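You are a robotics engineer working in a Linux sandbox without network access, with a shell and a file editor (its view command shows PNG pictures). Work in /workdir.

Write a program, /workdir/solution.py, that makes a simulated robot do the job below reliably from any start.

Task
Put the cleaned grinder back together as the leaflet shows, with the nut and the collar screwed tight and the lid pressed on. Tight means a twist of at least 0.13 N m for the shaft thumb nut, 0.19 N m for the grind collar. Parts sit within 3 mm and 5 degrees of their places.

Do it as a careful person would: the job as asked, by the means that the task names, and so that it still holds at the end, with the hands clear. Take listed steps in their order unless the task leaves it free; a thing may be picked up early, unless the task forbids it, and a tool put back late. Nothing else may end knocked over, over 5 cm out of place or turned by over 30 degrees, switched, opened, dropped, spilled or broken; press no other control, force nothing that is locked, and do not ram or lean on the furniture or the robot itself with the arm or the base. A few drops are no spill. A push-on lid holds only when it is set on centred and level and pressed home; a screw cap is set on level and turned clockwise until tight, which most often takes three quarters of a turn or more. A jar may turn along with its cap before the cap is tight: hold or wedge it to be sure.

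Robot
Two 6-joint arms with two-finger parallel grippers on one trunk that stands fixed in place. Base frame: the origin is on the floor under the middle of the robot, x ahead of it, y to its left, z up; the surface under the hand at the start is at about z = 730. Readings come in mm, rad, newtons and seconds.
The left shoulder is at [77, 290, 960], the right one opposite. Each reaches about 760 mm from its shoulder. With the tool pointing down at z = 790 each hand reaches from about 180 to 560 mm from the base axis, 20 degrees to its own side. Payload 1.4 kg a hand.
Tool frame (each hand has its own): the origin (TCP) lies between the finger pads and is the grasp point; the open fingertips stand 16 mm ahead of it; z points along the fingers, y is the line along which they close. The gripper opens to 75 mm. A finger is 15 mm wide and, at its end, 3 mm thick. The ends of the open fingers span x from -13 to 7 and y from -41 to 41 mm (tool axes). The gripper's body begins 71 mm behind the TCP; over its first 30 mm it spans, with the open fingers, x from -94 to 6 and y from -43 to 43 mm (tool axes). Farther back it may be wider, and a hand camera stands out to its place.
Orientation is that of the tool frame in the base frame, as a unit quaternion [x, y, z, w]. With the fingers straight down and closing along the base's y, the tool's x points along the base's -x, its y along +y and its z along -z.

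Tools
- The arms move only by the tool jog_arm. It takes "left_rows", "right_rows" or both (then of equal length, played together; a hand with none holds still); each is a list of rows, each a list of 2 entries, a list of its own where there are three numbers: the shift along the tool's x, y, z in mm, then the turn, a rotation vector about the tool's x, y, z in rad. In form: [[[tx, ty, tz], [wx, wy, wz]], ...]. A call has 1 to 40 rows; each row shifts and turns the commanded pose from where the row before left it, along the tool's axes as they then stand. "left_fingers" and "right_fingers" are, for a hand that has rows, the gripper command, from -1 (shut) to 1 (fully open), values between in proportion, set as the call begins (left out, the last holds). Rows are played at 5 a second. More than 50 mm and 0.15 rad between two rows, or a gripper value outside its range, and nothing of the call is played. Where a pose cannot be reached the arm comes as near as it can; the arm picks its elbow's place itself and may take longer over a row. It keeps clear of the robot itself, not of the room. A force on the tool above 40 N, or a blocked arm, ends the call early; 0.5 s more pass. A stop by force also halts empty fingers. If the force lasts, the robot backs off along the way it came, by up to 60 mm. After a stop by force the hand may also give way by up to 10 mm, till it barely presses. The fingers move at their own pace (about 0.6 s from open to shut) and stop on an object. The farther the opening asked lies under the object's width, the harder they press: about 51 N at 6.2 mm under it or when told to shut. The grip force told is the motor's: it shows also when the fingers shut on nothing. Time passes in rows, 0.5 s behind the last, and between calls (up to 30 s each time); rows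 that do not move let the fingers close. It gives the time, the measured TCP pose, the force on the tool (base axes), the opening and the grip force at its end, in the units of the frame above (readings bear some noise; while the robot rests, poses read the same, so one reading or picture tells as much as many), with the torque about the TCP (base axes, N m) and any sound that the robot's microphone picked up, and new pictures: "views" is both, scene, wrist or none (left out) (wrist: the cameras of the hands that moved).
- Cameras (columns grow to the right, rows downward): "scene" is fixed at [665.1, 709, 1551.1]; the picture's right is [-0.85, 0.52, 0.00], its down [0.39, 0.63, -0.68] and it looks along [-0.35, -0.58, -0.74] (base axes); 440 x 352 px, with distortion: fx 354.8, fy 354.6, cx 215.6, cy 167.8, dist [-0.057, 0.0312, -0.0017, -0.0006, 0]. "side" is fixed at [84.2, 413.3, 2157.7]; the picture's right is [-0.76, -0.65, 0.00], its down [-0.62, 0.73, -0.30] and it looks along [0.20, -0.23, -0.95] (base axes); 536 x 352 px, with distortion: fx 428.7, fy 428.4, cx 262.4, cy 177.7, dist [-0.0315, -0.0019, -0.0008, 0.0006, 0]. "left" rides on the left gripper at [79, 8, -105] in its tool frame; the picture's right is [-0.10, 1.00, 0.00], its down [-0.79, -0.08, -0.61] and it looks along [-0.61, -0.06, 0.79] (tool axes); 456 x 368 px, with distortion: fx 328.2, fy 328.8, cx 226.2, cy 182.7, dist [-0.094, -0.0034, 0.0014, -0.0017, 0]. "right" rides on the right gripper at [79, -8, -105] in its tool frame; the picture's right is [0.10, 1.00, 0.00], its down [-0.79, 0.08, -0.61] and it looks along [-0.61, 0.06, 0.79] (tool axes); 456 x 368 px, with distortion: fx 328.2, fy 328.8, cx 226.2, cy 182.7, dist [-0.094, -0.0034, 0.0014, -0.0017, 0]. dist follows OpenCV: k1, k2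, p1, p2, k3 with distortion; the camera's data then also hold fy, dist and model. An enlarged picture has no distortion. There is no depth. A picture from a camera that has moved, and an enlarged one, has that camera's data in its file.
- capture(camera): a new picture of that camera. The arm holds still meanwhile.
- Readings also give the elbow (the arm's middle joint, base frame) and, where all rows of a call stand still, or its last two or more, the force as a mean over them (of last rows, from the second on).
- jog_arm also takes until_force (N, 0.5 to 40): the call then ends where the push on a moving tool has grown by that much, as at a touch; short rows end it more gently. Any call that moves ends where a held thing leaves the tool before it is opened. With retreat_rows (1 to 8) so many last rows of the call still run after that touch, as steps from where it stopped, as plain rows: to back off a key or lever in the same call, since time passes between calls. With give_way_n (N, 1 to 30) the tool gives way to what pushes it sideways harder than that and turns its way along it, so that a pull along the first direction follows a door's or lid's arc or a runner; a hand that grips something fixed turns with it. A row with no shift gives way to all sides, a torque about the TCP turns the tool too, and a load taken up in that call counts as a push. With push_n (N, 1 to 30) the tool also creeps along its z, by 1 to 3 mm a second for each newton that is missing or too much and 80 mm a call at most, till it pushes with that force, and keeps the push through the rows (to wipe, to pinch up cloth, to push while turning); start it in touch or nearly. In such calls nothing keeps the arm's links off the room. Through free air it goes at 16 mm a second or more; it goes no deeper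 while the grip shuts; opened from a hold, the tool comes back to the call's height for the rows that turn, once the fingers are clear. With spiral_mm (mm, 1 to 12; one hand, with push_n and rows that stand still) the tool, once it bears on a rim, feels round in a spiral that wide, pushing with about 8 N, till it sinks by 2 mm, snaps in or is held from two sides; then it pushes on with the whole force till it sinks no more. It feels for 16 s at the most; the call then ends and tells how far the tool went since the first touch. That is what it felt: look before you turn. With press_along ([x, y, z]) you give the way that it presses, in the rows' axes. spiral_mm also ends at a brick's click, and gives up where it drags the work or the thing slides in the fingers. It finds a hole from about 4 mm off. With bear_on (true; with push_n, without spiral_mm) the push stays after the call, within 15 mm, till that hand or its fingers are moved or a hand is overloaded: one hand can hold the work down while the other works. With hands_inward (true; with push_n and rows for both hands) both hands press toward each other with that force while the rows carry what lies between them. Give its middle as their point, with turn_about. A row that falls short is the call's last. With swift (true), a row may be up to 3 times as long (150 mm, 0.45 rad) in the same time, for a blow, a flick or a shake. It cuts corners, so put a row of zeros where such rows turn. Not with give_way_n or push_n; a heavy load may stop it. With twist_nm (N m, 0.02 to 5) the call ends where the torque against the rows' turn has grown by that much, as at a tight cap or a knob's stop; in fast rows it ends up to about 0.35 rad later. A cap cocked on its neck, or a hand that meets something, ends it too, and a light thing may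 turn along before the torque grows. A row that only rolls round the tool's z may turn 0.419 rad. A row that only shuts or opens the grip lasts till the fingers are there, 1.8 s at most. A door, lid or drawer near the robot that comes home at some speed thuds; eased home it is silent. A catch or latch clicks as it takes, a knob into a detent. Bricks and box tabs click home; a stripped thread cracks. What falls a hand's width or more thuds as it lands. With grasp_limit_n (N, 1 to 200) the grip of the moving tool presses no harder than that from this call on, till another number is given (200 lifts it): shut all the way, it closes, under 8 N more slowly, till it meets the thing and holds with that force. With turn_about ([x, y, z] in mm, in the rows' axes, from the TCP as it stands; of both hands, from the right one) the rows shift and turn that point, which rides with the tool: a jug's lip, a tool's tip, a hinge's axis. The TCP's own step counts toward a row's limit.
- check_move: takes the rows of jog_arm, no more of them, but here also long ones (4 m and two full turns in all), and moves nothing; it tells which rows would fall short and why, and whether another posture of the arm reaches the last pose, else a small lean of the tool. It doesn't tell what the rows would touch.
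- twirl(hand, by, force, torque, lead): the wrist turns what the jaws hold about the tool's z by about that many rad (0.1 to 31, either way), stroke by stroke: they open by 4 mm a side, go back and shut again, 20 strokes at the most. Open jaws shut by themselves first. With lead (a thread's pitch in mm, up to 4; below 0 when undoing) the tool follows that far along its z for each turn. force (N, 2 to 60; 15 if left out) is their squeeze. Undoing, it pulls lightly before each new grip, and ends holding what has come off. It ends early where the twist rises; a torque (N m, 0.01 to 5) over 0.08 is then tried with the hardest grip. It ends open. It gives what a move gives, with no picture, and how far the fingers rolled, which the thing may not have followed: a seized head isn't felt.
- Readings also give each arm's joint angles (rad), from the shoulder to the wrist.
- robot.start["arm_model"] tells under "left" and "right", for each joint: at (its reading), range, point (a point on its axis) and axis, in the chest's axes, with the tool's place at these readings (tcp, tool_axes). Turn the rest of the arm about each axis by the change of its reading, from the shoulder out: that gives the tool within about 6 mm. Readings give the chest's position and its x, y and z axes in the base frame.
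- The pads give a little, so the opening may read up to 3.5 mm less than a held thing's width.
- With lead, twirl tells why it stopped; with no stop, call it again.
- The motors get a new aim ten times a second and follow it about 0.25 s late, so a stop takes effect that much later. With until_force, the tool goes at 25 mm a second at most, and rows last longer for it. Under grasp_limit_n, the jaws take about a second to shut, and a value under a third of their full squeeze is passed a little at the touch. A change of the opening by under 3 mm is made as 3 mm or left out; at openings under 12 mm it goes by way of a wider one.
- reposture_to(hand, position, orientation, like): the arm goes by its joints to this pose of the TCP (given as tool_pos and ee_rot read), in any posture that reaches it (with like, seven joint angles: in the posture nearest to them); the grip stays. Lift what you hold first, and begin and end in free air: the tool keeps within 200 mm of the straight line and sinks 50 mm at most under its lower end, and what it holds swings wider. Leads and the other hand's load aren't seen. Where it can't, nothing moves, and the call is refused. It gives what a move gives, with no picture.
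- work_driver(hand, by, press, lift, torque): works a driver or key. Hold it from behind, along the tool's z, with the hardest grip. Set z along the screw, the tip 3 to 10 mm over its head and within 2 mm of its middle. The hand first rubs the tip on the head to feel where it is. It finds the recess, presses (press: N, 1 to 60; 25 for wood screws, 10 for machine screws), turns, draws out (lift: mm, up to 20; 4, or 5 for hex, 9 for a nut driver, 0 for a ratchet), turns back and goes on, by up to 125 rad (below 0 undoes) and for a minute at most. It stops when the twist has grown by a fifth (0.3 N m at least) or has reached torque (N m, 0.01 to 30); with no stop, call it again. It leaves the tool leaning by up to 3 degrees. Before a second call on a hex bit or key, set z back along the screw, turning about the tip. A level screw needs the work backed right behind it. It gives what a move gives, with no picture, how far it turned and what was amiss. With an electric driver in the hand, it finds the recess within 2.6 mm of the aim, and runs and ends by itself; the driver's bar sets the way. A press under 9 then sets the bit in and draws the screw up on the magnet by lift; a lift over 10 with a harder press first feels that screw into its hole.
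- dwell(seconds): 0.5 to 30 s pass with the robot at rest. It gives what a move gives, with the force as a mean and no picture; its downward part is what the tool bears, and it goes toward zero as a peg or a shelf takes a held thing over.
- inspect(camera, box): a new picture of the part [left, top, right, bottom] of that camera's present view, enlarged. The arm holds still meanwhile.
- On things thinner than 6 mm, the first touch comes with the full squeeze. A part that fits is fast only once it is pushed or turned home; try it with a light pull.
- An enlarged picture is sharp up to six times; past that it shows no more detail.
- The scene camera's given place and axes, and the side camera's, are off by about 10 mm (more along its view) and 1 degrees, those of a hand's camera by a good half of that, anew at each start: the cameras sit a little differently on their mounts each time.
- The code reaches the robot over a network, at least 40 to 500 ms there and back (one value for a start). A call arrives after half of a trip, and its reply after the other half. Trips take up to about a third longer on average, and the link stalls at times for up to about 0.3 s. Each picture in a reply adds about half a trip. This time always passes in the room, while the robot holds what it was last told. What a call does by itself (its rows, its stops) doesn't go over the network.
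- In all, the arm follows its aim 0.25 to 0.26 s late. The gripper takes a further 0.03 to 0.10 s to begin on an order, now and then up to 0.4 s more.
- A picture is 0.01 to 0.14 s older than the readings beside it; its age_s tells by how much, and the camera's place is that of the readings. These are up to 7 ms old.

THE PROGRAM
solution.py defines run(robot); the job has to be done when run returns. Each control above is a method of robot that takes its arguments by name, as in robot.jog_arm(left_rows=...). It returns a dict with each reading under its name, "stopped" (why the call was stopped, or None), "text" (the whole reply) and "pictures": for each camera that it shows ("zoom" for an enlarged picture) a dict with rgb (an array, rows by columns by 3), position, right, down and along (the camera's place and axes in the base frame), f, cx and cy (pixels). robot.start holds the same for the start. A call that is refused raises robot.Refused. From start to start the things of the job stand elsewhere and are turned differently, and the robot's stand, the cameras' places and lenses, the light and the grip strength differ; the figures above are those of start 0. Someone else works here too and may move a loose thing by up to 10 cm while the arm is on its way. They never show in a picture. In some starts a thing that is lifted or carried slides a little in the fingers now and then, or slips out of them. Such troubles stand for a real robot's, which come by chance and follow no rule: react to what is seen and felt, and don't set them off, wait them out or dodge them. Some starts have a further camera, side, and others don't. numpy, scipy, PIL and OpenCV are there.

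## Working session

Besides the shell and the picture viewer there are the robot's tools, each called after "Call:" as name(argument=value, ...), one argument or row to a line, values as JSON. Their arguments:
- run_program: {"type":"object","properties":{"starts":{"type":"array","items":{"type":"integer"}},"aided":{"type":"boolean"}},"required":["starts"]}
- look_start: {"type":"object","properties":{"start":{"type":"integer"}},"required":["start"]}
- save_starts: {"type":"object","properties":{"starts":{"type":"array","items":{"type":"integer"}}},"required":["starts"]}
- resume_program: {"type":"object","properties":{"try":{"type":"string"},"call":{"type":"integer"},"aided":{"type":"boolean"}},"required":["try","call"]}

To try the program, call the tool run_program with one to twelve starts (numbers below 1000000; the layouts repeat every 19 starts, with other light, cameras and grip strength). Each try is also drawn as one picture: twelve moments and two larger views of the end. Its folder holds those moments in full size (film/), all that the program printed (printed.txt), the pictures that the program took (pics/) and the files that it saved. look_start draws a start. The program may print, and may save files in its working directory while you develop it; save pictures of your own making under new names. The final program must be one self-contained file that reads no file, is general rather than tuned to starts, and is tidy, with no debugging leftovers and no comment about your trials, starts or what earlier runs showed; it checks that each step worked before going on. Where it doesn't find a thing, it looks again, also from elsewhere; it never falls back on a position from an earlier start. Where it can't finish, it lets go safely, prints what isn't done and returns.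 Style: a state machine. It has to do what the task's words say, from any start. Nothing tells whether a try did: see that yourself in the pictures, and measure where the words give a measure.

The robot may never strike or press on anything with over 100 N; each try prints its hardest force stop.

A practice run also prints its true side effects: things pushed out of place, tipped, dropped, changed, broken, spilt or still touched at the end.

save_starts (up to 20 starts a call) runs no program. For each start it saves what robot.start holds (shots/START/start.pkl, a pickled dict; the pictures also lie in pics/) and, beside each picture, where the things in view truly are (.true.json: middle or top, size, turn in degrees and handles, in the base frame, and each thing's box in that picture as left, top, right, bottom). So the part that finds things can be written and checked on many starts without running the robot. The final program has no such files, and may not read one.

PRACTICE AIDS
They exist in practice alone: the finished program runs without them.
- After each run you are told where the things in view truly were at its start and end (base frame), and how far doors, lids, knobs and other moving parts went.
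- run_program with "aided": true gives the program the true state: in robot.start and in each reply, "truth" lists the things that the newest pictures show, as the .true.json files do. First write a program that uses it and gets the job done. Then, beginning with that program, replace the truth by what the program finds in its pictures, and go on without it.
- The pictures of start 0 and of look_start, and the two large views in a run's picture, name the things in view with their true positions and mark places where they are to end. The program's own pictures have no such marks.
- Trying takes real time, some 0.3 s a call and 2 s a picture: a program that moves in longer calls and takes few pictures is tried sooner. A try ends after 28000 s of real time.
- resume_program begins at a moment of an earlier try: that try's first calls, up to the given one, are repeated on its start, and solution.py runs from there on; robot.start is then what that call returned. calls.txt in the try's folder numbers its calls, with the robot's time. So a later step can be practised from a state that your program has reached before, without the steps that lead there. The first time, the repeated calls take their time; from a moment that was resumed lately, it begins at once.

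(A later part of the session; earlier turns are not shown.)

Call:
run_program(
  starts=[3,6,8,9,11,13,14,16,17,18],
  aided=true,
)

```text
start 3: the program ran to its end; ended at 1321 s after 912 calls; force stops 0; side effects: none; picture: runs/042_start3/film.png
truly, at the start (base frame, mm): blue grinder body middle [286.0, 77.0, 822.0], turned -86.0 degrees; catch cup middle [345.0, 211.0, 769.0], turned 178.0 degrees; grinder chute middle [260.0, 258.0, 757.0], turned 22.0 degrees; brass sweeper middle [311.0, 603.0, 736.0], turned 32.0 degrees; cone burr middle [230.0, 364.0, 744.0], turned -80.0 degrees; white spacer middle [380.0, 470.0, 750.0], turned -90.0 degrees; carrier spring middle [446.0, 339.0, 747.0], turned -164.0 degrees; carrier spring middle [434.0, 221.0, 747.0], turned 31.0 degrees; carrier spring middle [499.0, 285.0, 747.0], turned 176.0 degrees; red burr carrier middle [487.0, 222.0, 752.0], turned -89.0 degrees; ring burr middle [436.0, 512.0, 751.0], turned 156.0 degrees; orange bean guard middle [546.0, -207.0, 755.0], turned 74.0 degrees; blue hopper middle [307.0, -318.0, 758.0], turned -91.0 degrees; rubber bellows middle [413.0, -107.0, 759.0], turned 75.0 degrees; shaft thumb nut middle [341.0, 422.0, 746.0], turned 95.0 degrees; grind collar middle [462.0, 14.0, 762.0], turned 60.0 degrees
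truly, at the end (base frame, mm): blue grinder body middle [286.0, 78.0, 822.0], turned -86.0 degrees; catch cup middle [238.0, 75.0, 785.0], turned -161.0 degrees; grinder chute middle [252.0, 75.0, 841.0], turned -86.0 degrees; brass sweeper middle [320.0, 80.0, 874.0], turned -86.0 degrees; cone burr middle [319.0, 79.0, 888.0], turned -51.0 degrees; white spacer middle [318.0, 80.0, 898.0], turned -162.0 degrees; carrier spring middle [304.0, 49.0, 873.0], turned -177.0 degrees; carrier spring middle [301.0, 109.0, 873.0], turned 75.0 degrees; carrier spring middle [354.0, 82.0, 877.0], turned 86.0 degrees; red burr carrier middle [324.0, 81.0, 886.0], turned -85.0 degrees; ring burr middle [318.0, 80.0, 892.0], turned 89.0 degrees; orange bean guard middle [317.0, 80.0, 921.0], turned 106.0 degrees; blue hopper middle [316.0, 80.0, 935.0], turned -45.0 degrees; rubber bellows middle [314.0, 81.0, 966.0], turned 100.0 degrees; shaft thumb nut middle [318.0, 80.0, 906.0], turned 13.0 degrees; grind collar middle [318.0, 80.0, 903.0], turned 60.0 degrees
finish 16 [c911 t1317 r2273]
[c912 t1320 r2274]

start 6: the program ran to its end; ended at 2710 s after 1670 calls; force stops 0; side effects: none; picture: runs/042_start6/film.png
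truly, at the start (base frame, mm): blue grinder body middle [536.0, -187.0, 822.0], turned -54.0 degrees; catch cup middle [344.0, 59.0, 769.0], turned 174.0 degrees; grinder chute middle [236.0, -113.0, 750.0], turned -88.0 degrees; brass sweeper middle [287.0, 251.0, 746.0], turned -81.0 degrees; cone burr middle [232.0, 196.0, 745.0], turned -6.0 degrees; white spacer middle [380.0, 270.0, 750.0], turned -90.0 degrees; carrier spring middle [446.0, 70.0, 747.0], turned 45.0 degrees; carrier spring middle [358.0, 0.0, 747.0], turned 41.0 degrees; red burr carrier middle [410.0, 166.0, 752.0], turned -17.0 degrees; ring burr middle [529.0, 235.0, 751.0], turned 44.0 degrees; orange bean guard middle [282.0, -363.0, 755.0], turned -144.0 degrees; blue hopper middle [349.0, -457.0, 758.0], turned -18.0 degrees; rubber bellows middle [458.0, -341.0, 759.0], turned 171.0 degrees; shaft thumb nut middle [286.0, 396.0, 736.0], turned -26.0 degrees; grind collar middle [358.0, -198.0, 762.0], turned -76.0 degrees; walnut bellows lid middle [525.0, -449.0, 749.0], turned -94.0 degrees
truly, at the end (base frame, mm): blue grinder body middle [538.0, -185.0, 822.0], turned -54.0 degrees; catch cup middle [494.0, -216.0, 792.0], turned 147.0 degrees; grinder chute middle [512.0, -203.0, 846.0], turned -54.0 degrees; brass sweeper middle [570.0, -161.0, 869.0], turned -169.0 degrees; cone burr middle [572.0, -160.0, 883.0], turned -132.0 degrees; white spacer middle [572.0, -160.0, 893.0], turned -117.0 degrees; red burr carrier middle [577.0, -157.0, 880.0], turned -56.0 degrees; ring burr middle [573.0, -160.0, 886.0], turned -9.0 degrees; orange bean guard middle [573.0, -159.0, 916.0], turned -63.0 degrees; blue hopper middle [574.0, -159.0, 929.0], turned 42.0 degrees;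 rubber bellows middle [575.0, -158.0, 960.0], turned 135.0 degrees; shaft thumb nut middle [573.0, -160.0, 901.0], turned -152.0 degrees; grind collar middle [573.0, -160.0, 897.0], turned 113.0 degrees; walnut bellows lid middle [576.0, -157.0, 984.0], turned -62.0 degrees; grinder parts board middle [400.0, -105.0, 749.0], turned -90.0 degrees; grinder leaflet middle [696.0, 188.0, 863.0], turned -92.0 degrees
! cup: the right arm was stopped: stopped in row 5 (right hand): the held thing left the tool; th [c86 t141 r316]
! cup: the cup is not where it was [c169 t232 r471]
! cup: the right arm was stopped: stopped in row 4 (right hand): the held thing left the tool; th [c214 t312 r579]
! bellows: the bellows does not go in [c1384 t2183 r4133]
! bellows: the bellows does not go in [c1526 t2470 r5108]
! lid: the lid was not pressed hard enough [c1639 t2659 r5559]
! lid: the lid was not pressed hard enough [c1652 t2679 r5602]
finish 16 [c1668 t2701 r5653]
[c1670 t2710 r5657]

start 8: the program ran to its end; ended at 1328 s after 1025 calls; force stops 0; side effects: none; picture: runs/042_start8/film.png
truly, at the start (base frame, mm): blue grinder body middle [567.0, -31.0, 822.0], turned 8.0 degrees; catch cup middle [494.0, 117.0, 769.0], turned 87.0 degrees; grinder chute middle [226.0, 22.0, 755.0], turned 134.0 degrees; brass sweeper middle [231.0, 357.0, 743.0], turned -121.0 degrees; cone burr middle [439.0, 322.0, 748.0], turned -63.0 degrees; white spacer middle [380.0, 420.0, 750.0], turned -90.0 degrees; carrier spring middle [380.0, 173.0, 747.0], turned -120.0 degrees; carrier spring middle [319.0, 229.0, 747.0], turned 142.0 degrees; carrier spring middle [425.0, 198.0, 747.0], turned -99.0 degrees; red burr carrier middle [487.0, 234.0, 752.0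], turned -84.0 degrees; ring burr middle [438.0, 490.0, 741.0], turned -110.0 degrees; orange bean guard middle [393.0, -228.0, 755.0], turned 13.0 degrees; blue hopper middle [241.0, -233.0, 758.0], turned -170.0 degrees; rubber bellows middle [409.0, -78.0, 759.0], turned -114.0 degrees; shaft thumb nut middle [244.0, 438.0, 746.0], turned -176.0 degrees; grind collar middle [306.0, -134.0, 762.0], turned -12.0 degrees
truly, at the end (base frame, mm): blue grinder body middle [567.0, -30.0, 822.0], turned 7.0 degrees; catch cup middle [570.0, -81.0, 788.0], turned 63.0 degrees; grinder chute middle [574.0, -62.0, 843.0], turned 7.0 degrees; brass sweeper middle [568.0, 8.0, 871.0], turned 172.0 degrees; cone burr middle [570.0, 9.0, 885.0], turned -60.0 degrees; white spacer middle [571.0, 9.0, 895.0], turned -125.0 degrees; carrier spring middle [542.0, -13.0, 875.0], turned -142.0 degrees; carrier spring middle [564.0, 43.0, 872.0], turned 81.0 degrees; carrier spring middle [601.0, -5.0, 868.0], turned -94.0 degrees; red burr carrier middle [575.0, 7.0, 882.0], turned -112.0 degrees; ring burr middle [431.0, 493.0, 741.0], turned -108.0 degrees; orange bean guard middle [393.0, -228.0, 755.0], turned 13.0 degrees; blue hopper middle [241.0, -233.0, 758.0], turned -170.0 degrees; rubber bellows middle [409.0, -78.0, 759.0], turned -114.0 degrees; shaft thumb nut middle [572.0, 9.0, 903.0], turned 146.0 degrees; grind collar middle [306.0, -134.0, 762.0], turned -12.0 degrees
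! cup: the right arm was stopped: stopped in row 6 (right hand): the held thing left the tool; th [c94 t126 r314]
! sweeper: the sweeper is not where it was [c304 t393 r735]
! sweeper: the sweeper cannot be taken as planned [c315 t403 r745]
! sweeper: the sweeper is not where it was [c321 t412 r751]
! sweeper: the left arm was stopped: stopped in row 14 (left hand): the held thing left the tool; the [c341 t435 r770]
! ring: the ring cannot be seated as it is held [c962 t1230 r1785]
! ring: the ring is not in its place [c977 t1246 r1798]
! ring: no way to take the ring [c979 t1249 r1801]
! ring: the ring is not in its place [c994 t1276 r1820]
! ring: no way to take the ring [c996 t1280 r1823]
! ring: the ring is not in its place [c998 t1284 r1825]
! ring: no way to take the ring [c1000 t1286 r1827]
! ring: the ring is not in its place [c1002 t1290 r1829]
! ring: no way to take the ring [c1004 t1292 r1832]
! ring: the ring is not in its place [c1006 t1296 r1833]
! ring: no way to take the ring [c1008 t1299 r1836]
! ring: the ring is not in its place [c1010 t1302 r1838]
! ring: no way to take the ring [c1012 t1305 r1841]
! ring: the ring is not in its place [c1014 t1308 r1842]
! ring: no way to take the ring [c1016 t1311 r1845]
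! ring: the ring is not in its place [c1018 t1315 r1847]
! ring: no way to take the ring [c1020 t1317 r1849]
! ring: the ring is not in its place [c1022 t1321 r1851]
! ring: no way to take the ring [c1024 t1324 r1854]
give_up 10 [c1024 t1324 r1854]
finish 10 [c1024 t1324 r1854]
[c1025 t1328 r1855]

start 9: the program ran to its end; ended at 1600 s after 1064 calls; force stops 0; side effects: none; picture: runs/042_start9/film.png
truly, at the start (base frame, mm): blue grinder body middle [427.0, -105.0, 827.0], turned -90.0 degrees; catch cup middle [373.0, 54.0, 769.0], turned 101.0 degrees; grinder chute middle [277.0, 129.0, 755.0], turned 22.0 degrees; brass sweeper middle [317.0, 382.0, 736.0], turned -91.0 degrees; cone burr middle [270.0, 322.0, 738.0], turned 90.0 degrees; white spacer middle [430.0, 270.0, 750.0], turned -90.0 degrees; carrier spring middle [486.0, 38.0, 747.0], turned 138.0 degrees; carrier spring middle [395.0, 128.0, 747.0], turned -54.0 degrees; red burr carrier middle [501.0, 134.0, 752.0], turned 65.0 degrees; ring burr middle [275.0, 185.0, 747.0], turned 178.0 degrees; orange bean guard middle [564.0, -485.0, 755.0], turned 152.0 degrees; blue hopper middle [331.0, -398.0, 758.0], turned -61.0 degrees; rubber bellows middle [618.0, -252.0, 757.0], turned -179.0 degrees; shaft thumb nut middle [296.0, 278.0, 746.0], turned 81.0 degrees; grind collar middle [365.0, -255.0, 762.0], turned -90.0 degrees; walnut bellows lid middle [567.0, -392.0, 749.0], turned 155.0 degrees
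truly, at the end (base frame, mm): blue grinder body middle [427.0, -104.0, 827.0], turned -90.0 degrees; catch cup middle [375.0, -104.0, 793.0], turned 53.0 degrees; grinder chute middle [394.0, -104.0, 848.0], turned -90.0 degrees; brass sweeper middle [464.0, -105.0, 876.0], turned -135.0 degrees; cone burr middle [464.0, -104.0, 890.0], turned 104.0 degrees; white spacer middle [465.0, -105.0, 901.0], turned -137.0 degrees; carrier spring middle [447.0, -134.0, 877.0], turned 89.0 degrees; carrier spring middle [447.0, -74.0, 877.0], turned -75.0 degrees; red burr carrier middle [462.0, -99.0, 888.0], turned 30.0 degrees; ring burr middle [464.0, -104.0, 894.0], turned 125.0 degrees; orange bean guard middle [464.0, -104.0, 924.0], turned -162.0 degrees; blue hopper middle [464.0, -105.0, 937.0], turned -4.0 degrees; rubber bellows middle [464.0, -105.0, 968.0], turned -147.0 degrees; shaft thumb nut middle [465.0, -104.0, 909.0], turned 19.0 degrees; grind collar middle [465.0, -104.0, 905.0], turned -152.0 degrees; walnut bellows lid middle [464.0, -105.0, 991.0], turned 166.0 degrees
! sweeper: the left arm was stopped: out of reach [c202 t322 r544]
! sweeper: the left arm was stopped: stopped in row 5 (left hand): the held thing left the tool; the  [c227 t349 r561]
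! sweeper: the left arm was stopped: stopped in row 7 (left hand): the held thing left the tool; the  [c247 t373 r579]
! ring: no clear way for the right arm [c677 t1033 r1312]
! lid: the right arm was stopped: stopped in row 8 (right hand): the held thing left the tool; th [c1010 t1528 r2217]
finish 16 [c1062 t1592 r2336]
[c1064 t1600 r2340]

start 11: the program ran to its end; ended at 1531 s after 1057 calls; force stops 0; side effects: none; picture: runs/042_start11/film.png
truly, at the start (base frame, mm): blue grinder body middle [377.0, -5.0, 827.0], turned -90.0 degrees; catch cup middle [352.0, 194.0, 769.0], turned -95.0 degrees; grinder chute middle [494.0, -8.0, 757.0], turned 177.0 degrees; brass sweeper middle [221.0, 369.0, 741.0], turned 139.0 degrees; cone burr middle [314.0, 322.0, 748.0], turned -79.0 degrees; white spacer middle [380.0, 370.0, 750.0], turned -90.0 degrees; carrier spring middle [339.0, 262.0, 747.0], turned -48.0 degrees; carrier spring middle [455.0, 119.0, 747.0], turned 48.0 degrees; carrier spring middle [389.0, 141.0, 747.0], turned -172.0 degrees; red burr carrier middle [482.0, 179.0, 752.0], turned -169.0 degrees; ring burr middle [492.0, 410.0, 751.0], turned -111.0 degrees; orange bean guard middle [227.0, -267.0, 751.0], turned 127.0 degrees; blue hopper middle [357.0, -307.0, 758.0], turned -165.0 degrees; rubber bellows middle [435.0, -216.0, 759.0], turned 87.0 degrees; shaft thumb nut middle [222.0, 292.0, 736.0], turned -46.0 degrees; grind collar middle [328.0, -134.0, 762.0], turned -72.0 degrees
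truly, at the end (base frame, mm): blue grinder body middle [377.0, -5.0, 827.0], turned -90.0 degrees; catch cup middle [325.0, -5.0, 793.0], turned 151.0 degrees; grinder chute middle [344.0, -5.0, 848.0], turned -90.0 degrees; brass sweeper middle [415.0, -5.0, 876.0], turned -30.0 degrees; cone burr middle [415.0, -5.0, 890.0], turned -131.0 degrees; white spacer middle [415.0, -5.0, 901.0], turned -136.0 degrees; carrier spring middle [449.0, -5.0, 877.0], turned -129.0 degrees; carrier spring middle [397.0, 25.0, 877.0], turned 91.0 degrees; carrier spring middle [398.0, -35.0, 877.0], turned -160.0 degrees; red burr carrier middle [412.0, -9.0, 888.0], turned 151.0 degrees; ring burr middle [414.0, -5.0, 894.0], turned -162.0 degrees; orange bean guard middle [414.0, -5.0, 924.0], turned 56.0 degrees; blue hopper middle [415.0, -5.0, 937.0], turned -116.0 degrees; rubber bellows middle [415.0, -5.0, 968.0], turned 118.0 degrees; grind collar middle [415.0, -5.0, 905.0], turned -59.0 degrees; walnut bellows lid middle [415.0, -5.0, 993.0], turned -72.0 degrees
! chute: no clear way for the left arm [c134 t185 r430]
! carrier: the carrier does not go in [c705 t1034 r1578]
finish 16 [c1056 t1527 r2363]
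[c1057 t1531 r2365]

start 13: the program ran to its end; ended at 1716 s after 1262 calls; force stops 0; side effects: none; picture: runs/042_start13/film.png
truly, at the start (base frame, mm): blue grinder body middle [433.0, 23.0, 827.0], turned 87.0 degrees; catch cup middle [276.0, 141.0, 769.0], turned 115.0 degrees; grinder chute middle [208.0, 222.0, 757.0], turned 9.0 degrees; brass sweeper middle [193.0, 393.0, 746.0], turned 53.0 degrees; cone burr middle [347.0, 430.0, 743.0], turned -149.0 degrees; white spacer middle [330.0, 370.0, 750.0], turned -90.0 degrees; carrier spring middle [395.0, 222.0, 747.0], turned 169.0 degrees; carrier spring middle [348.0, 254.0, 747.0], turned -2.0 degrees; carrier spring middle [358.0, 209.0, 747.0], turned -15.0 degrees; red burr carrier middle [451.0, 140.0, 752.0], turned -1.0 degrees; ring burr middle [518.0, 302.0, 749.0], turned -85.0 degrees; orange bean guard middle [408.0, -419.0, 755.0], turned 64.0 degrees; blue hopper middle [283.0, -291.0, 758.0], turned 169.0 degrees; rubber bellows middle [504.0, -103.0, 759.0], turned -167.0 degrees; shaft thumb nut middle [444.0, 333.0, 746.0], turned 73.0 degrees; grind collar middle [292.0, -177.0, 762.0], turned -71.0 degrees
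truly, at the end (base frame, mm): blue grinder body middle [433.0, 23.0, 827.0], turned 87.0 degrees; catch cup middle [484.0, 20.0, 793.0], turned 123.0 degrees; grinder chute middle [466.0, 21.0, 848.0], turned 87.0 degrees; brass sweeper middle [395.0, 25.0, 876.0], turned 131.0 degrees; cone burr middle [396.0, 25.0, 890.0], turned 96.0 degrees; white spacer middle [396.0, 25.0, 901.0], turned -141.0 degrees; carrier spring middle [361.0, 27.0, 877.0], turned 107.0 degrees; carrier spring middle [415.0, 54.0, 877.0], turned -36.0 degrees; carrier spring middle [411.0, -5.0, 877.0], turned -55.0 degrees; red burr carrier middle [398.0, 30.0, 888.0], turned -33.0 degrees; ring burr middle [396.0, 25.0, 894.0], turned -125.0 degrees; orange bean guard middle [395.0, 26.0, 924.0], turned 118.0 degrees; blue hopper middle [395.0, 25.0, 937.0], turned 168.0 degrees; rubber bellows middle [395.0, 25.0, 968.0], turned -177.0 degrees; shaft thumb nut middle [395.0, 25.0, 909.0], turned 12.0 degrees; grind collar middle [395.0, 25.0, 905.0], turned -57.0 degrees
! sweeper: the sweeper is not where it was [c204 t307 r581]
! hopper: the right arm was stopped: out of reach [c863 t1265 r1788]
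! lid: the left arm cannot reach there [c1041 t1562 r2622]
finish 16 [c1261 t1712 r2861]
[c1262 t1716 r2863]

start 14: the program ran to its end; ended at 1147 s after 829 calls; force stops 0; side effects: none; picture: runs/042_start14/film.png
truly, at the start (base frame, mm): blue grinder body middle [321.0, 93.0, 827.0], turned -110.0 degrees; catch cup middle [300.0, 225.0, 769.0], turned -90.0 degrees; grinder chute middle [243.0, 271.0, 757.0], turned 176.0 degrees; brass sweeper middle [373.0, 574.0, 736.0], turned -82.0 degrees; cone burr middle [566.0, 379.0, 746.0], turned -89.0 degrees; white spacer middle [380.0, 470.0, 750.0], turned -90.0 degrees; carrier spring middle [365.0, 222.0, 747.0], turned -23.0 degrees; carrier spring middle [372.0, 356.0, 747.0], turned 131.0 degrees; carrier spring middle [463.0, 154.0, 747.0], turned -176.0 degrees; red burr carrier middle [505.0, 250.0, 752.0], turned -104.0 degrees; ring burr middle [454.0, 391.0, 751.0], turned 36.0 degrees; orange bean guard middle [268.0, -219.0, 755.0], turned -137.0 degrees; blue hopper middle [268.0, -306.0, 758.0], turned 19.0 degrees; rubber bellows middle [417.0, -61.0, 759.0], turned 146.0 degrees; shaft thumb nut middle [441.0, 501.0, 746.0], turned -114.0 degrees; grind collar middle [315.0, -55.0, 762.0], turned -90.0 degrees
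truly, at the end (base frame, mm): blue grinder body middle [321.0, 93.0, 827.0], turned -110.0 degrees; catch cup middle [273.0, 111.0, 793.0], turned -78.0 degrees; grinder chute middle [291.0, 104.0, 848.0], turned -110.0 degrees; brass sweeper middle [357.0, 79.0, 876.0], turned -156.0 degrees; cone burr middle [357.0, 79.0, 890.0], turned -136.0 degrees; white spacer middle [357.0, 80.0, 901.0], turned -157.0 degrees; carrier spring middle [351.0, 114.0, 877.0], turned -19.0 degrees; carrier spring middle [330.0, 58.0, 877.0], turned 77.0 degrees; carrier spring middle [390.0, 68.0, 877.0], turned -164.0 degrees; red burr carrier middle [362.0, 79.0, 888.0], turned -111.0 degrees; ring burr middle [357.0, 80.0, 894.0], turned -9.0 degrees; orange bean guard middle [357.0, 80.0, 924.0], turned -100.0 degrees; blue hopper middle [357.0, 79.0, 937.0], turned 22.0 degrees; rubber bellows middle [357.0, 79.0, 968.0], turned 158.0 degrees; shaft thumb nut middle [357.0, 80.0, 909.0], turned 165.0 degrees; grind collar middle [357.0, 80.0, 905.0], turned -66.0 degrees
finish 16 [c827 t1139 r1735]
[c829 t1146 r1738]

start 16: the program ran to its end; ended at 2135 s after 1289 calls; force stops 0; side effects: none; picture: runs/042_start16/film.png
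truly, at the start (base frame, mm): blue grinder body middle [448.0, -36.0, 827.0], turned 7.0 degrees; catch cup middle [431.0, 167.0, 769.0], turned 116.0 degrees; grinder chute middle [691.0, 231.0, 741.0], turned 160.0 degrees; brass sweeper middle [396.0, 350.0, 746.0], turned 139.0 degrees; cone burr middle [496.0, 340.0, 748.0], turned -108.0 degrees; white spacer middle [475.0, 398.0, 750.0], turned -89.0 degrees; carrier spring middle [470.0, 246.0, 747.0], turned 86.0 degrees; red burr carrier middle [528.0, 221.0, 752.0], turned 88.0 degrees; ring burr middle [612.0, 416.0, 751.0], turned 28.0 degrees; orange bean guard middle [484.0, -263.0, 755.0], turned 146.0 degrees; blue hopper middle [353.0, -312.0, 758.0], turned 12.0 degrees; rubber bellows middle [576.0, -85.0, 759.0], turned -160.0 degrees; shaft thumb nut middle [362.0, 512.0, 736.0], turned 33.0 degrees; grind collar middle [676.0, -52.0, 760.0], turned 84.0 degrees; walnut bellows lid middle [636.0, -301.0, 749.0], turned -153.0 degrees; grinder parts board middle [501.0, 23.0, 749.0], turned -89.0 degrees
truly, at the end (base frame, mm): blue grinder body middle [448.0, -36.0, 827.0], turned 7.0 degrees; catch cup middle [455.0, -86.0, 793.0], turned 127.0 degrees; grinder chute middle [453.0, -68.0, 848.0], turned 7.0 degrees; brass sweeper middle [443.0, 3.0, 876.0], turned 84.0 degrees; cone burr middle [443.0, 3.0, 890.0], turned -154.0 degrees; white spacer middle [443.0, 3.0, 901.0], turned -144.0 degrees; red burr carrier middle [442.0, 8.0, 888.0], turned 7.0 degrees; ring burr middle [443.0, 3.0, 894.0], turned -15.0 degrees; orange bean guard middle [444.0, 2.0, 924.0], turned -177.0 degrees; blue hopper middle [443.0, 2.0, 937.0], turned 50.0 degrees; rubber bellows middle [443.0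, 1.0, 968.0], turned -129.0 degrees; shaft thumb nut middle [443.0, 2.0, 909.0], turned -58.0 degrees; grind collar middle [443.0, 2.0, 905.0], turned 73.0 degrees; walnut bellows lid middle [443.0, 1.0, 993.0], turned -112.0 degrees
! spring: the spring does not go in [c747 t1243 r1999]
! bellows: the bellows does not go in [c1196 t1999 r3807]
finish 16 [c1288 t2131 r4128]
[c1289 t2135 r4130]

start 17: the program ran to its end; ended at 2211 s after 1678 calls; force stops 0; side effects: none; picture: runs/042_start17/film.png
truly, at the start (base frame, mm): blue grinder body middle [488.0, -37.0, 827.0], turned -122.0 degrees; catch cup middle [322.0, 85.0, 769.0], turned 72.0 degrees; grinder chute middle [218.0, 66.0, 755.0], turned 37.0 degrees; brass sweeper middle [241.0, 283.0, 746.0], turned 46.0 degrees; cone burr middle [273.0, 431.0, 744.0], turned 136.0 degrees; white spacer middle [370.0, 374.0, 750.0], turned -90.0 degrees; carrier spring middle [478.0, 98.0, 747.0], turned 102.0 degrees; carrier spring middle [449.0, 69.0, 747.0], turned 99.0 degrees; carrier spring middle [331.0, 203.0, 747.0], turned -156.0 degrees; red burr carrier middle [492.0, 170.0, 752.0], turned -90.0 degrees; ring burr middle [512.0, 259.0, 751.0], turned 165.0 degrees; orange bean guard middle [322.0, -285.0, 755.0], turned 116.0 degrees; blue hopper middle [416.0, -393.0, 758.0], turned -117.0 degrees; rubber bellows middle [417.0, -227.0, 759.0], turned -111.0 degrees; shaft thumb nut middle [429.0, 342.0, 746.0], turned -120.0 degrees; grind collar middle [309.0, -152.0, 762.0], turned -90.0 degrees
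truly, at the end (base frame, mm): blue grinder body middle [488.0, -38.0, 827.0], turned -122.0 degrees; catch cup middle [441.0, -13.0, 797.0], turned 80.0 degrees; grinder chute middle [463.0, -18.0, 850.0], turned -122.0 degrees; brass sweeper middle [526.0, -55.0, 873.0], turned -18.0 degrees; cone burr middle [528.0, -54.0, 887.0], turned 7.0 degrees; white spacer middle [529.0, -53.0, 898.0], turned -141.0 degrees; carrier spring middle [528.0, -20.0, 871.0], turned 125.0 degrees; carrier spring middle [555.0, -73.0, 872.0], turned 136.0 degrees; carrier spring middle [496.0, -71.0, 879.0], turned 169.0 degrees; red burr carrier middle [532.0, -57.0, 884.0], turned -122.0 degrees; ring burr middle [529.0, -53.0, 890.0], turned 136.0 degrees; orange bean guard middle [532.0, -52.0, 920.0], turned 112.0 degrees; blue hopper middle [533.0, -51.0, 933.0], turned -72.0 degrees; rubber bellows middle [538.0, -50.0, 964.0], turned -84.0 degrees; shaft thumb nut middle [530.0, -53.0, 905.0], turned 136.0 degrees; grind collar middle [529.0, -53.0, 901.0], turned 91.0 degrees
! bellows: the bellows is not where it was [c1309 t1641 r2813]
! lid: the lid was not pressed hard enough [c1435 t1839 r3418]
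! lid: the lid was not pressed hard enough [c1448 t1859 r3460]
! lid: the lid was not pressed hard enough [c1462 t1881 r3506]
! lid: the lid was not pressed hard enough [c1474 t1899 r3549]
! lid: the lid was not pressed hard enough [c1487 t1918 r3591]
! lid: the lid was not pressed hard enough [c1500 t1938 r3634]
! lid: the lid was not pressed hard enough [c1514 t1960 r3677]
! lid: the lid was not pressed hard enough [c1527 t1979 r3720]
! lid: the lid was not pressed hard enough [c1540 t1998 r3762]
! lid: the lid was not pressed hard enough [c1554 t2020 r3803]
! lid: the lid was not pressed hard enough [c1567 t2039 r3842]
! lid: the lid was not pressed hard enough [c1581 t2062 r3884]
! lid: the lid was not pressed hard enough [c1595 t2083 r3925]
! lid: the lid was not pressed hard enough [c1608 t2102 r3966]
! lid: the lid was not pressed hard enough [c1622 t2124 r4011]
! lid: the lid was not pressed hard enough [c1636 t2146 r4055]
! lid: the lid was not pressed hard enough [c1649 t2165 r4097]
! lid: the lid was not pressed hard enough [c1662 t2185 r4139]
! lid: the lid was not pressed hard enough [c1676 t2206 r4183]
give_up 15 [c1676 t2206 r4183]
finish 15 [c1676 t2206 r4183]
[c1678 t2211 r4186]

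start 18: the program ran to its end; ended at 2228 s after 2019 calls; force stops 2, the hardest at 42 N; side effects: none; picture: runs/042_start18/film.png
truly, at the start (base frame, mm): blue grinder body middle [377.0, -5.0, 827.0], turned -90.0 degrees; catch cup middle [314.0, 145.0, 769.0], turned 92.0 degrees; grinder chute middle [295.0, 231.0, 757.0], turned -6.0 degrees; brass sweeper middle [366.0, 495.0, 736.0], turned -62.0 degrees; cone burr middle [228.0, 294.0, 744.0], turned 107.0 degrees; white spacer middle [380.0, 370.0, 750.0], turned -90.0 degrees; carrier spring middle [387.0, 260.0, 747.0], turned -58.0 degrees; carrier spring middle [414.0, 128.0, 747.0], turned -78.0 degrees; carrier spring middle [485.0, 99.0, 747.0], turned 159.0 degrees; red burr carrier middle [486.0, 198.0, 752.0], turned 162.0 degrees; ring burr middle [439.0, 425.0, 748.0], turned 91.0 degrees; orange bean guard middle [247.0, -428.0, 751.0], turned -97.0 degrees; blue hopper middle [226.0, -281.0, 754.0], turned 116.0 degrees; rubber bellows middle [516.0, -181.0, 759.0], turned -25.0 degrees; shaft thumb nut middle [293.0, 509.0, 736.0], turned 131.0 degrees; grind collar middle [315.0, -155.0, 762.0], turned -90.0 degrees
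truly, at the end (base frame, mm): blue grinder body middle [377.0, -5.0, 827.0], turned -90.0 degrees; catch cup middle [326.0, -6.0, 793.0], turned 178.0 degrees; grinder chute middle [344.0, -4.0, 848.0], turned -90.0 degrees; brass sweeper middle [415.0, -5.0, 876.0], turned -121.0 degrees; cone burr middle [415.0, -4.0, 890.0], turned 140.0 degrees; white spacer middle [423.0, -230.0, 742.0], turned -109.0 degrees; carrier spring middle [387.0, 260.0, 747.0], turned -58.0 degrees; carrier spring middle [414.0, 128.0, 747.0], turned -78.0 degrees; carrier spring middle [485.0, 99.0, 747.0], turned 159.0 degrees; red burr carrier middle [486.0, 198.0, 752.0], turned 162.0 degrees; ring burr middle [439.0, 425.0, 748.0], turned 91.0 degrees; orange bean guard middle [247.0, -428.0, 751.0], turned -97.0 degrees; blue hopper middle [226.0, -281.0, 754.0], turned 116.0 degrees; rubber bellows middle [516.0, -181.0, 759.0], turned -25.0 degrees; shaft thumb nut middle [293.0, 509.0, 736.0], turned 131.0 degrees; grind collar middle [315.0, -155.0, 762.0], turned -90.0 degrees
! chute: the left arm was stopped: stopped in row 4 (left hand): the held thing left the tool; the  [c113 t186 r400]
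! cone: the left arm was stopped: stopped in row 7 (left hand): the held thing left the tool; the  [c221 t374 r607]
! spacer: the spacer does not go in [c398 t704 r1082]
! spacer: the spacer is not where it was [c450 t747 r1134]
! spacer: the spacer is not where it was [c465 t767 r1147]
! spacer: the left arm was stopped: stopped in row 2 (left hand): the force on the tool passed its l [c575 t870 r1247]
! spacer: the spacer is not where it was [c691 t976 r1359]
! spacer: the spacer is not where it was [c914 t1184 r1576]
! spacer: the spacer is not where it was [c1026 t1292 r1688]
give_up 4 [c2018 t2225 r2670]
finish 4 [c2018 t2225 r2670]
[c2019 t2228 r2671]
```

```bash
cd /workdir && cat dev/lg.py; for s in 3 9 11 14 16; do echo "=== $s"; awk '/^== press_lid/{f=1} f' runs/042_start$s/dbg.txt | grep -vE '^   (glide|offset|pic.* (collar|hopper|body) )' | cut -c1-220 | head -40; done
```

```text
import sys,glob,re
run,pat=sys.argv[1],sys.argv[2] if len(sys.argv)>2 else ''
f=sorted(glob.glob('/workdir/runs/%s'%run))[-1]+'/dbg.txt'; L=open(f).read().split('\n')
if pat:
    i=next(k for k,l in enumerate(L) if re.search(pat,l)); n=int(sys.argv[3]) if len(sys.argv)>3 else 60
    L=L[i+min(n,0):i+max(n,1)]
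for l in L:
    if re.search(r'pic\d+ . (body|fingers) 0\.',l): continue
    l=re.sub(r'\s+',' ',l).replace('[ ','[').replace('moved(cam)','mv').replace('np.float64','')
    l=re.sub(r'(-?\d+\.\d)\d+',r'\1',l) if not re.search('pic|misfit|locate|lag',l) else l
    print(l[:190])
=== 3
== press_lid lid [c897 t1291 r2225]
   pic195 l bellows 0.90/192 moved(cam) [ 0.2  0.3 -0.2] err [ 0.9 -0.4  0.8] tilt 3.9/4
   pic195 l lid 0.66/389 moved(cam) [ 0.1  0.1 -0.2] no truth
   advance miss [-0.08 -1.2  -2.87]
   lean ask [  1.22   0.1  -13.95] F [0.4 0.1 1.7] z 1016.9
   lean ask [  2.63  -0.37 -27.87] F [-0.5 -0.7 14.7] z 1014.0
   lean ask [  2.88  -0.46 -33.19] F [-2.  -0.2 26.6] z 1007.9
   lean ask [  1.63   1.56 -35.31] F [-3.5  1.9 29.8] z 1007.2
   press done
== verify lid [c910 t1317 r2272]
   pic196 l bellows 0.87/228 moved(cam) [ 0.1 -0.1 -0.1] err [ 0.8 -0.3  0.7] tilt 3.9/4
   pic196 l lid 0.68/408 moved(cam) [-0.1 -0.2 -0.2] no truth
   confirm True
   misfit 0.34 true []
The lid is in its place.
== choose None [c911 t1317 r2273]
CHECKPOINT 16 call 911
== finish None [c911 t1317 r2273]
finish 16 [c911 t1317 r2273]
[c912 t1320 r2274]
=== 9
== press_lid lid [c1051 t1575 r2284]
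   pic213 r bellows 0.83/211 moved(cam) [-0.1  0.2 -0.6] err [-6.5 -1.9  1. ] tilt 0.1/0
   pic213 r lid 0.69/372 moved(cam) [ 0.1  0.1 -0.2] err [-6.  -2.9  1.5] tilt 0.6/0
   advance miss [ 0.39 -0.47 -3.99]
   lean ask [  0.9   -0.05 -13.97] F [ 1.7 -0.1  3.1] z 1020.2
   lean ask [  1.98  -0.52 -27.92] F [ 1.2 -0.6 14.6] z 1015.3
   lean ask [  3.33   0.39 -33.92] F [ 1.2  0.9 26. ] z 1007.7
   press done
== verify lid [c1060 t1592 r2334]
   pic214 l bellows 0.63/169 moved(cam) [-0.  0. -0.] err [-6.6 -1.9  1.1] tilt 0.1/0
   pic214 l lid 0.73/326 moved(cam) [ 0.1 -1.1  0.2] err [-6.9 -1.8  1.3] tilt 0.5/0
   pic215 r bellows 0.80/169 moved(cam) [-0.1 -0.  -0.4] err [-6.6 -2.   1. ] tilt 0.1/0
   pic215 r lid 0.66/399 moved(cam) [-0.3  0.2 -0.1] err [-6.7 -2.   1.3] tilt 0.7/0
   confirm True
   misfit 0.15 true [([1.7, 1.0, 242.0], 0)]
The lid is in its place.
== choose None [c1062 t1592 r2336]
CHECKPOINT 16 call 1062
== finish None [c1062 t1592 r2336]
finish 16 [c1062 t1592 r2336]
[c1064 t1600 r2340]
=== 11
== press_lid lid [c1044 t1505 r2314]
   pic210 l bellows 0.85/192 moved(cam) [ 0.2  0.1 -0.4] err [-2.5 -0.8  1. ] tilt 0.1/0
   pic210 l lid 0.71/370 moved(cam) [-0.2 -0.3  0.2] no truth
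   advance miss [ 0.34  0.36 -3.23]
   lean ask [  0.49  -0.72 -13.97] F [ 1.  -1.5  3.1] z 1019.3
   lean ask [  0.16  -0.97 -27.97] F [-0.4 -0.3 15.1] z 1015.9
   lean ask [  0.97  -0.97 -33.57] F [ 0.8  0.  26.4] z 1006.4
   press done
== verify lid [c1055 t1527 r2362]
   pic211 l bellows 0.81/165 moved(cam) [ 0.1 -0.  -0.3] err [-2.5 -0.8  1. ] tilt 0.1/0
   pic211 l lid 0.69/395 moved(cam) [-0.  -0.3 -0.1] no truth
   confirm True
   misfit 0.17 true []
The lid is in its place.
== choose None [c1056 t1527 r2363]
CHECKPOINT 16 call 1056
== finish None [c1056 t1527 r2363]
finish 16 [c1056 t1527 r2363]
[c1057 t1531 r2365]
=== 14
== press_lid lid [c816 t1123 r1695]
   pic184 l bellows 0.90/204 moved(cam) [ 0.1  0.2 -0.5] err [-0.8  0.   1. ] tilt 0.5/0
   pic184 l lid 0.69/373 moved(cam) [-0.1 -0.1  0.1] no truth
   advance miss [-0.42 -0.15 -3.77]
   lean ask [  0.25  -0.29 -13.99] F [ 0.4 -0.6  2. ] z 1019.8
   lean ask [  0.81  -0.54 -27.98] F [ 0.6 -0.3 13.9] z 1016.7
   lean ask [  2.35  -2.15 -33.58] F [ 1.4 -1.6 26.4] z 1009.5
   press done
== verify lid [c825 t1139 r1733]
   pic185 l bellows 0.90/198 moved(cam) [ 0.2  0.1 -0.5] err [-0.8  0.1  1. ] tilt 0.6/0
   pic185 l lid 0.67/410 moved(cam) [-0.   0.1 -0.1] no truth
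   pic186 r bellows 0.52/223 moved(cam) [-0.  -0.  -0.1] err [-0.8  0.1  1. ] tilt 0.6/0
   pic186 r lid 0.66/388 moved(cam) [-0.1 -0.  -0. ] no truth
   confirm True
   misfit 0.21 true []
The lid is in its place.
== choose None [c827 t1139 r1735]
CHECKPOINT 16 call 827
== finish None [c827 t1139 r1735]
finish 16 [c827 t1139 r1735]
[c829 t1146 r1738]
=== 16
== press_lid lid [c1277 t2110 r4074]
   pic260 l bellows 0.79/179 moved(cam) [-0.   0.1 -0.3] err [ 1.6 -0.4  0.7] tilt 0.1/0
   pic260 l lid 0.71/366 moved(cam) [-0.2 -0.5  0.3] err [ 1.7 -0.   0.3] tilt 0.6/0
   advance miss [-0.78  0.36 -4.34]
   lean ask [  1.01  -1.04 -13.92] F [ 2.1 -2.2  2.8] z 1020.0
   lean ask [  0.81  -0.35 -27.91] F [-0.3  0.9 13.3] z 1016.3
   lean ask [ -0.37   0.08 -35.81] F [-1.2  0.4 24.1] z 1006.1
   press done
== verify lid [c1287 t2131 r4127]
   pic261 l bellows 0.86/87 moved(cam) [-0.   0.2 -0.3] err [ 1.6 -0.4  0.7] tilt 0.1/0
   pic261 l lid 0.66/361 moved(cam) [-0.  -0.5 -0.2] err [ 1.5  0.2 -0.2] tilt 0.8/0
   confirm True
   misfit 0.49 true [([1.4, -0.5, 244.0], 0)]
The lid is in its place.
== choose None [c1288 t2131 r4128]
CHECKPOINT 16 call 1288
== finish None [c1288 t2131 r4128]
finish 16 [c1288 t2131 r4128]
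[c1289 t2135 r4130]
```

```bash
cd /workdir && grep -il click runs/04*/dbg.txt; grep -h -iE 'click|sound|thud' runs/042*/dbg.txt | cut -c1-200 | sed 's/\[[0-9]* //' | sort | uniq -c | sort -rn | head; for s in 6 9 11 13 16 17; do echo "=== $s"; awk '/^== (fetch|seat) lid/{f=1} f' runs/042_start$s/dbg.txt | grep -E '^==|misfit|lean|^!|offset|sound' | cut -c1-150 | head -42; done
```

```text
      1    jog_arm] heard: thud | stopped in row 8 (right hand): the held thing left the tool; the commanded pose is now the measured one STOP:stopped in row 8 (right hand): the held thing left the tool
      1    jog_arm] heard: thud | stopped in row 6 (right hand): the held thing left the tool; the commanded pose is now the measured one STOP:stopped in row 6 (right hand): the held thing left the tool; 
=== 6
== fetch lid [c1602 t2600 r5431]
== seat lid [c1615 t2620 r5441]
   offset [-0.76  0.51  3.77] tilt 0.4
   offset [ 0.02 -0.76  3.24] tilt 0.3
   offset [-0.27 -0.18  0.71] tilt 0.5
   offset [-0.69  0.66  1.61] tilt 0.5
== check lid [c1628 t2640 r5506]
   offset [-0.4   0.46  1.67] tilt 0.9
   misfit 0.22 true [([2.1, 0.4, 242.7], 4)]
   misfit 0.22 true [([2.1, 0.4, 242.7], 4)]
== press_lid lid [c1630 t2640 r5508]
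   lean ask [  0.26  -0.41 -13.99] F [2.1 0.5 1.8] z 1012.0
   lean ask [ -0.48  -1.1  -27.96] F [ 0.7  0.6 15.9] z 1006.8
   lean ask [  0.98  -1.   -34.69] F [ 3.   1.5 25.2] z 995.3
   lean ask [ -2.06  -1.79 -36.72] F [-1.5  0.6 29.9] z 993.4
! lid: the lid was not pressed hard enough [c1639 t2659 r5559]
== recover lid [c1639 t2659 r5559]
== check lid [c1641 t2662 r5560]
   offset [-0.17  0.36  1.6 ] tilt 1.0
   misfit 0.15 true [([2.1, 0.4, 242.7], 4)]
   misfit 0.15 true [([2.1, 0.4, 242.7], 4)]
== press_lid lid [c1643 t2662 r5562]
   lean ask [  0.12  -0.56 -13.99] F [1.8 0.2 2.2] z 1012.3
   lean ask [ -0.4   -1.59 -27.94] F [ 0.9  0.1 14.5] z 1006.6
   lean ask [ -0.84  -2.09 -34.97] F [ 1.1  0.9 24.9] z 995.6
! lid: the lid was not pressed hard enough [c1652 t2679 r5602]
== recover lid [c1652 t2679 r5602]
== check lid [c1654 t2682 r5604]
   offset [-0.02  0.28  1.47] tilt 1.0
   misfit 0.15 true [([2.1, 0.4, 242.7], 4)]
   misfit 0.15 true [([2.1, 0.4, 242.7], 4)]
== press_lid lid [c1656 t2682 r5605]
   lean ask [  1.24   0.   -13.94] F [4.2 1.4 2.1] z 1012.6
   lean ask [  0.16  -0.95 -27.87] F [ 0.2  0.2 14.5] z 1007.3
   lean ask [  0.82   0.27 -34.7 ] F [ 2.2  2.6 25.1] z 995.6
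== verify lid [c1666 t2701 r5652]
   offset [ 0.28 -0.01  0.68] tilt 1.0
   misfit 0.16 true [([2.1, 0.3, 242.7], 4)]
== choose None [c1668 t2701 r5653]
== finish None [c1668 t2701 r5653]
=== 9
== fetch lid [c998 t1509 r2205]
== seat lid [c1009 t1525 r2215]
! lid: the right arm was stopped: stopped in row 8 (right hand): the held thing left the tool; th [c1010 t1528 r2217]
== recover lid [c1010 t1528 r2217]
   offset [ 43.74 -94.48 -22.95] tilt 0.7
== search lid [c1012 t1531 r2218]
== fetch lid [c1023 t1539 r2228]
== seat lid [c1037 t1560 r2239]
   offset [-0.52 -0.73  5.02] tilt 0.6
   offset [ 0.28 -0.25  2.54] tilt 0.5
   offset [0.   0.2  1.73] tilt 0.4
   offset [-0.25  0.36  1.52] tilt 0.4
== check lid [c1049 t1575 r2282]
   offset [-0.41  0.2   1.46] tilt 0.7
   misfit 0.16 true [([2.7, 0.0, 243.0], 0)]
   misfit 0.16 true [([2.7, 0.0, 243.0], 0)]
== press_lid lid [c1051 t1575 r2284]
   lean ask [  0.9   -0.05 -13.97] F [ 1.7 -0.1  3.1] z 1020.2
   lean ask [  1.98  -0.52 -27.92] F [ 1.2 -0.6 14.6] z 1015.3
   lean ask [  3.33   0.39 -33.92] F [ 1.2  0.9 26. ] z 1007.7
== verify lid [c1060 t1592 r2334]
   offset [-0.09  0.32  0.28] tilt 0.9
   misfit 0.15 true [([1.7, 1.0, 242.0], 0)]
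== choose None [c1062 t1592 r2336]
== finish None [c1062 t1592 r2336]
=== 11
== fetch lid [c1019 t1473 r2262]
== seat lid [c1027 t1487 r2271]
   offset [0.22 0.66 7.2 ] tilt 0.8
   offset [0.29 0.76 2.55] tilt 0.6
   offset [0.54 0.24 2.13] tilt 0.5
   offset [ 0.18 -0.15  2.2 ] tilt 0.6
== check lid [c1042 t1505 r2312]
   offset [-0.   -0.2   2.16] tilt 0.6
   misfit 0.30 true []
   misfit 0.30 true []
== press_lid lid [c1044 t1505 r2314]
   lean ask [  0.49  -0.72 -13.97] F [ 1.  -1.5  3.1] z 1019.3
   lean ask [  0.16  -0.97 -27.97] F [-0.4 -0.3 15.1] z 1015.9
   lean ask [  0.97  -0.97 -33.57] F [ 0.8  0.  26.4] z 1006.4
== verify lid [c1055 t1527 r2362]
   offset [ 0.36 -0.1   1.81] tilt 0.7
   misfit 0.17 true []
== choose None [c1056 t1527 r2363]
== finish None [c1056 t1527 r2363]
=== 13
== fetch lid [c950 t1398 r2040]
== seat lid [c964 t1420 r2052]
   offset [-0.85  0.26  9.37] tilt 0.1
   offset [-4.3   0.31  8.22] tilt 1.3
   offset [-1.15  2.46  8.37] tilt 0.6
   offset [-1.15  0.65  8.33] tilt 0.6
   offset [-3.98  0.55  8.22] tilt 1.0
   offset [-0.17 -0.47  8.15] tilt 0.3
   offset [-2.49 -0.46  7.5 ] tilt 1.2
   offset [ 0.72 -0.02  7.31] tilt 0.5
   offset [-0.14 -0.29  6.5 ] tilt 0.5
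   offset [-2.54 -0.78  6.83] tilt 0.9
   offset [-0.39  0.25  7.77] tilt 0.2
   offset [-1.55 -0.92  6.97] tilt 0.9
   offset [-1.85 -1.17  6.34] tilt 0.2
   offset [1.34 0.54 6.26] tilt 0.4
   offset [-1.36  0.32  6.19] tilt 1.6
   offset [ 0.12 -0.3   6.83] tilt 0.5
   offset [-0.11  0.17  6.51] tilt 0.3
   offset [ 0.47 -1.09  5.86] tilt 0.3
   offset [-0.9   0.71  5.61] tilt 0.2
   offset [-4.02 -1.14  5.92] tilt 0.9
! lid: the left arm cannot reach there [c1041 t1562 r2622]
== recover lid [c1041 t1562 r2622]
== lay_aside lid [c1043 t1566 r2624]
== fetch lid [c1215 t1632 r2705]
== seat lid [c1226 t1654 r2720]
   offset [0.76 1.29 7.17] tilt 0.8
   offset [-1.84 -0.07  4.44] tilt 0.4
   offset [-0.63  1.01  1.95] tilt 0.1
   offset [-0.5   0.38  1.91] tilt 0.2
   offset [ 0.56 -0.42  2.37] tilt 0.3
== check lid [c1248 t1690 r2806]
   offset [ 1.02 -0.2   2.33] tilt 0.6
   misfit 0.37 true []
   misfit 0.37 true []
== press_lid lid [c1250 t1690 r2808]
   lean ask [  0.68  -0.65 -13.97] F [ 1.4 -1.3  3.1] z 1021.0
   lean ask [  0.23   0.21 -27.93] F [-0.6  1.2 13.3] z 1018.8
   lean ask [  0.94   0.65 -33.93] F [ 0.7  0.5 26. ] z 1010.7
== verify lid [c1260 t1712 r2860]
   offset [ 1.11 -0.29  1.78] tilt 0.8
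=== 16
== fetch lid [c1246 t2073 r4011]
== seat lid [c1259 t2091 r4023]
   offset [-0.47 -0.19  7.37] tilt 0.9
   offset [-0.02  1.13  3.05] tilt 0.5
   offset [0.06 1.82 2.87] tilt 0.4
   offset [-0.68  0.86  2.43] tilt 0.5
== check lid [c1275 t2110 r4072]
   offset [0.26 0.86 2.24] tilt 0.7
   misfit 0.34 true [([1.4, -0.5, 244.0], 0)]
   misfit 0.34 true [([1.4, -0.5, 244.0], 0)]
== press_lid lid [c1277 t2110 r4074]
   lean ask [  1.01  -1.04 -13.92] F [ 2.1 -2.2  2.8] z 1020.0
   lean ask [  0.81  -0.35 -27.91] F [-0.3  0.9 13.3] z 1016.3
   lean ask [ -0.37   0.08 -35.81] F [-1.2  0.4 24.1] z 1006.1
== verify lid [c1287 t2131 r4127]
   offset [0.22 1.35 1.71] tilt 0.8
   misfit 0.49 true [([1.4, -0.5, 244.0], 0)]
== choose None [c1288 t2131 r4128]
== finish None [c1288 t2131 r4128]
=== 17
== fetch lid [c1397 t1784 r3277]
== seat lid [c1410 t1799 r3287]
   offset [0.1  0.67 5.55] tilt 0.8
   offset [ 1.31 -0.43  3.89] tilt 0.2
   offset [0.83 0.15 1.1 ] tilt 0.3
   offset [0.51 0.01 1.11] tilt 0.3
   offset [0.31 0.36 0.67] tilt 0.1
== check lid [c1425 t1822 r3378]
   offset [0.33 0.19 0.9 ] tilt 0.6
   misfit 0.13 true []
   misfit 0.13 true []
== press_lid lid [c1427 t1822 r3380]
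   lean ask [ -0.72  -1.95 -13.85] F [ 2.2 -2.   1.6] z 1013.6
   lean ask [ -1.86  -2.99 -27.76] F [ 2.3  0.9 13.9] z 1005.5
! lid: the lid was not pressed hard enough [c1435 t1839 r3418]
== recover lid [c1435 t1839 r3418]
== check lid [c1437 t1842 r3420]
   offset [0.94 0.08 0.49] tilt 0.8
   misfit 0.34 true []
   misfit 0.34 true []
== press_lid lid [c1438 t1842 r3421]
   lean ask [ -0.88  -1.63 -13.88] F [ 1.9 -1.2  2.3] z 1012.8
   lean ask [ -3.26  -2.49 -27.65] F [ 0.3  1.  11.6] z 1005.6
! lid: the lid was not pressed hard enough [c1448 t1859 r3460]
== recover lid [c1448 t1859 r3460]
== check lid [c1450 t1861 r3462]
   offset [1.03 0.16 0.1 ] tilt 0.9
   misfit 0.37 true []
   misfit 0.37 true []
== press_lid lid [c1451 t1861 r3463]
   lean ask [ -1.18  -1.54 -13.86] F [ 1.1 -1.2  0.4] z 1011.8
   lean ask [ -2.89  -2.26 -27.74] F [ 1.4  1.3 12.6] z 1005.2
! lid: the lid was not pressed hard enough [c1462 t1881 r3506]
== recover lid [c1462 t1881 r3506]
== check lid [c1464 t1883 r3508]
   offset [ 1.04  0.19 -0.11] tilt 1.0
   misfit 0.38 true []
   misfit 0.38 true []
== press_lid lid [c1465 t1883 r3508]
   lean ask [  0.02  -2.1  -13.84] F [ 3.8 -2.2  2. ] z 1012.7
   lean ask [ -2.55  -2.51 -27.6 ] F [-0.1  1.7 11.1] z 1005.2
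! lid: the lid was not pressed hard enough [c1474 t1899 r3549]
```

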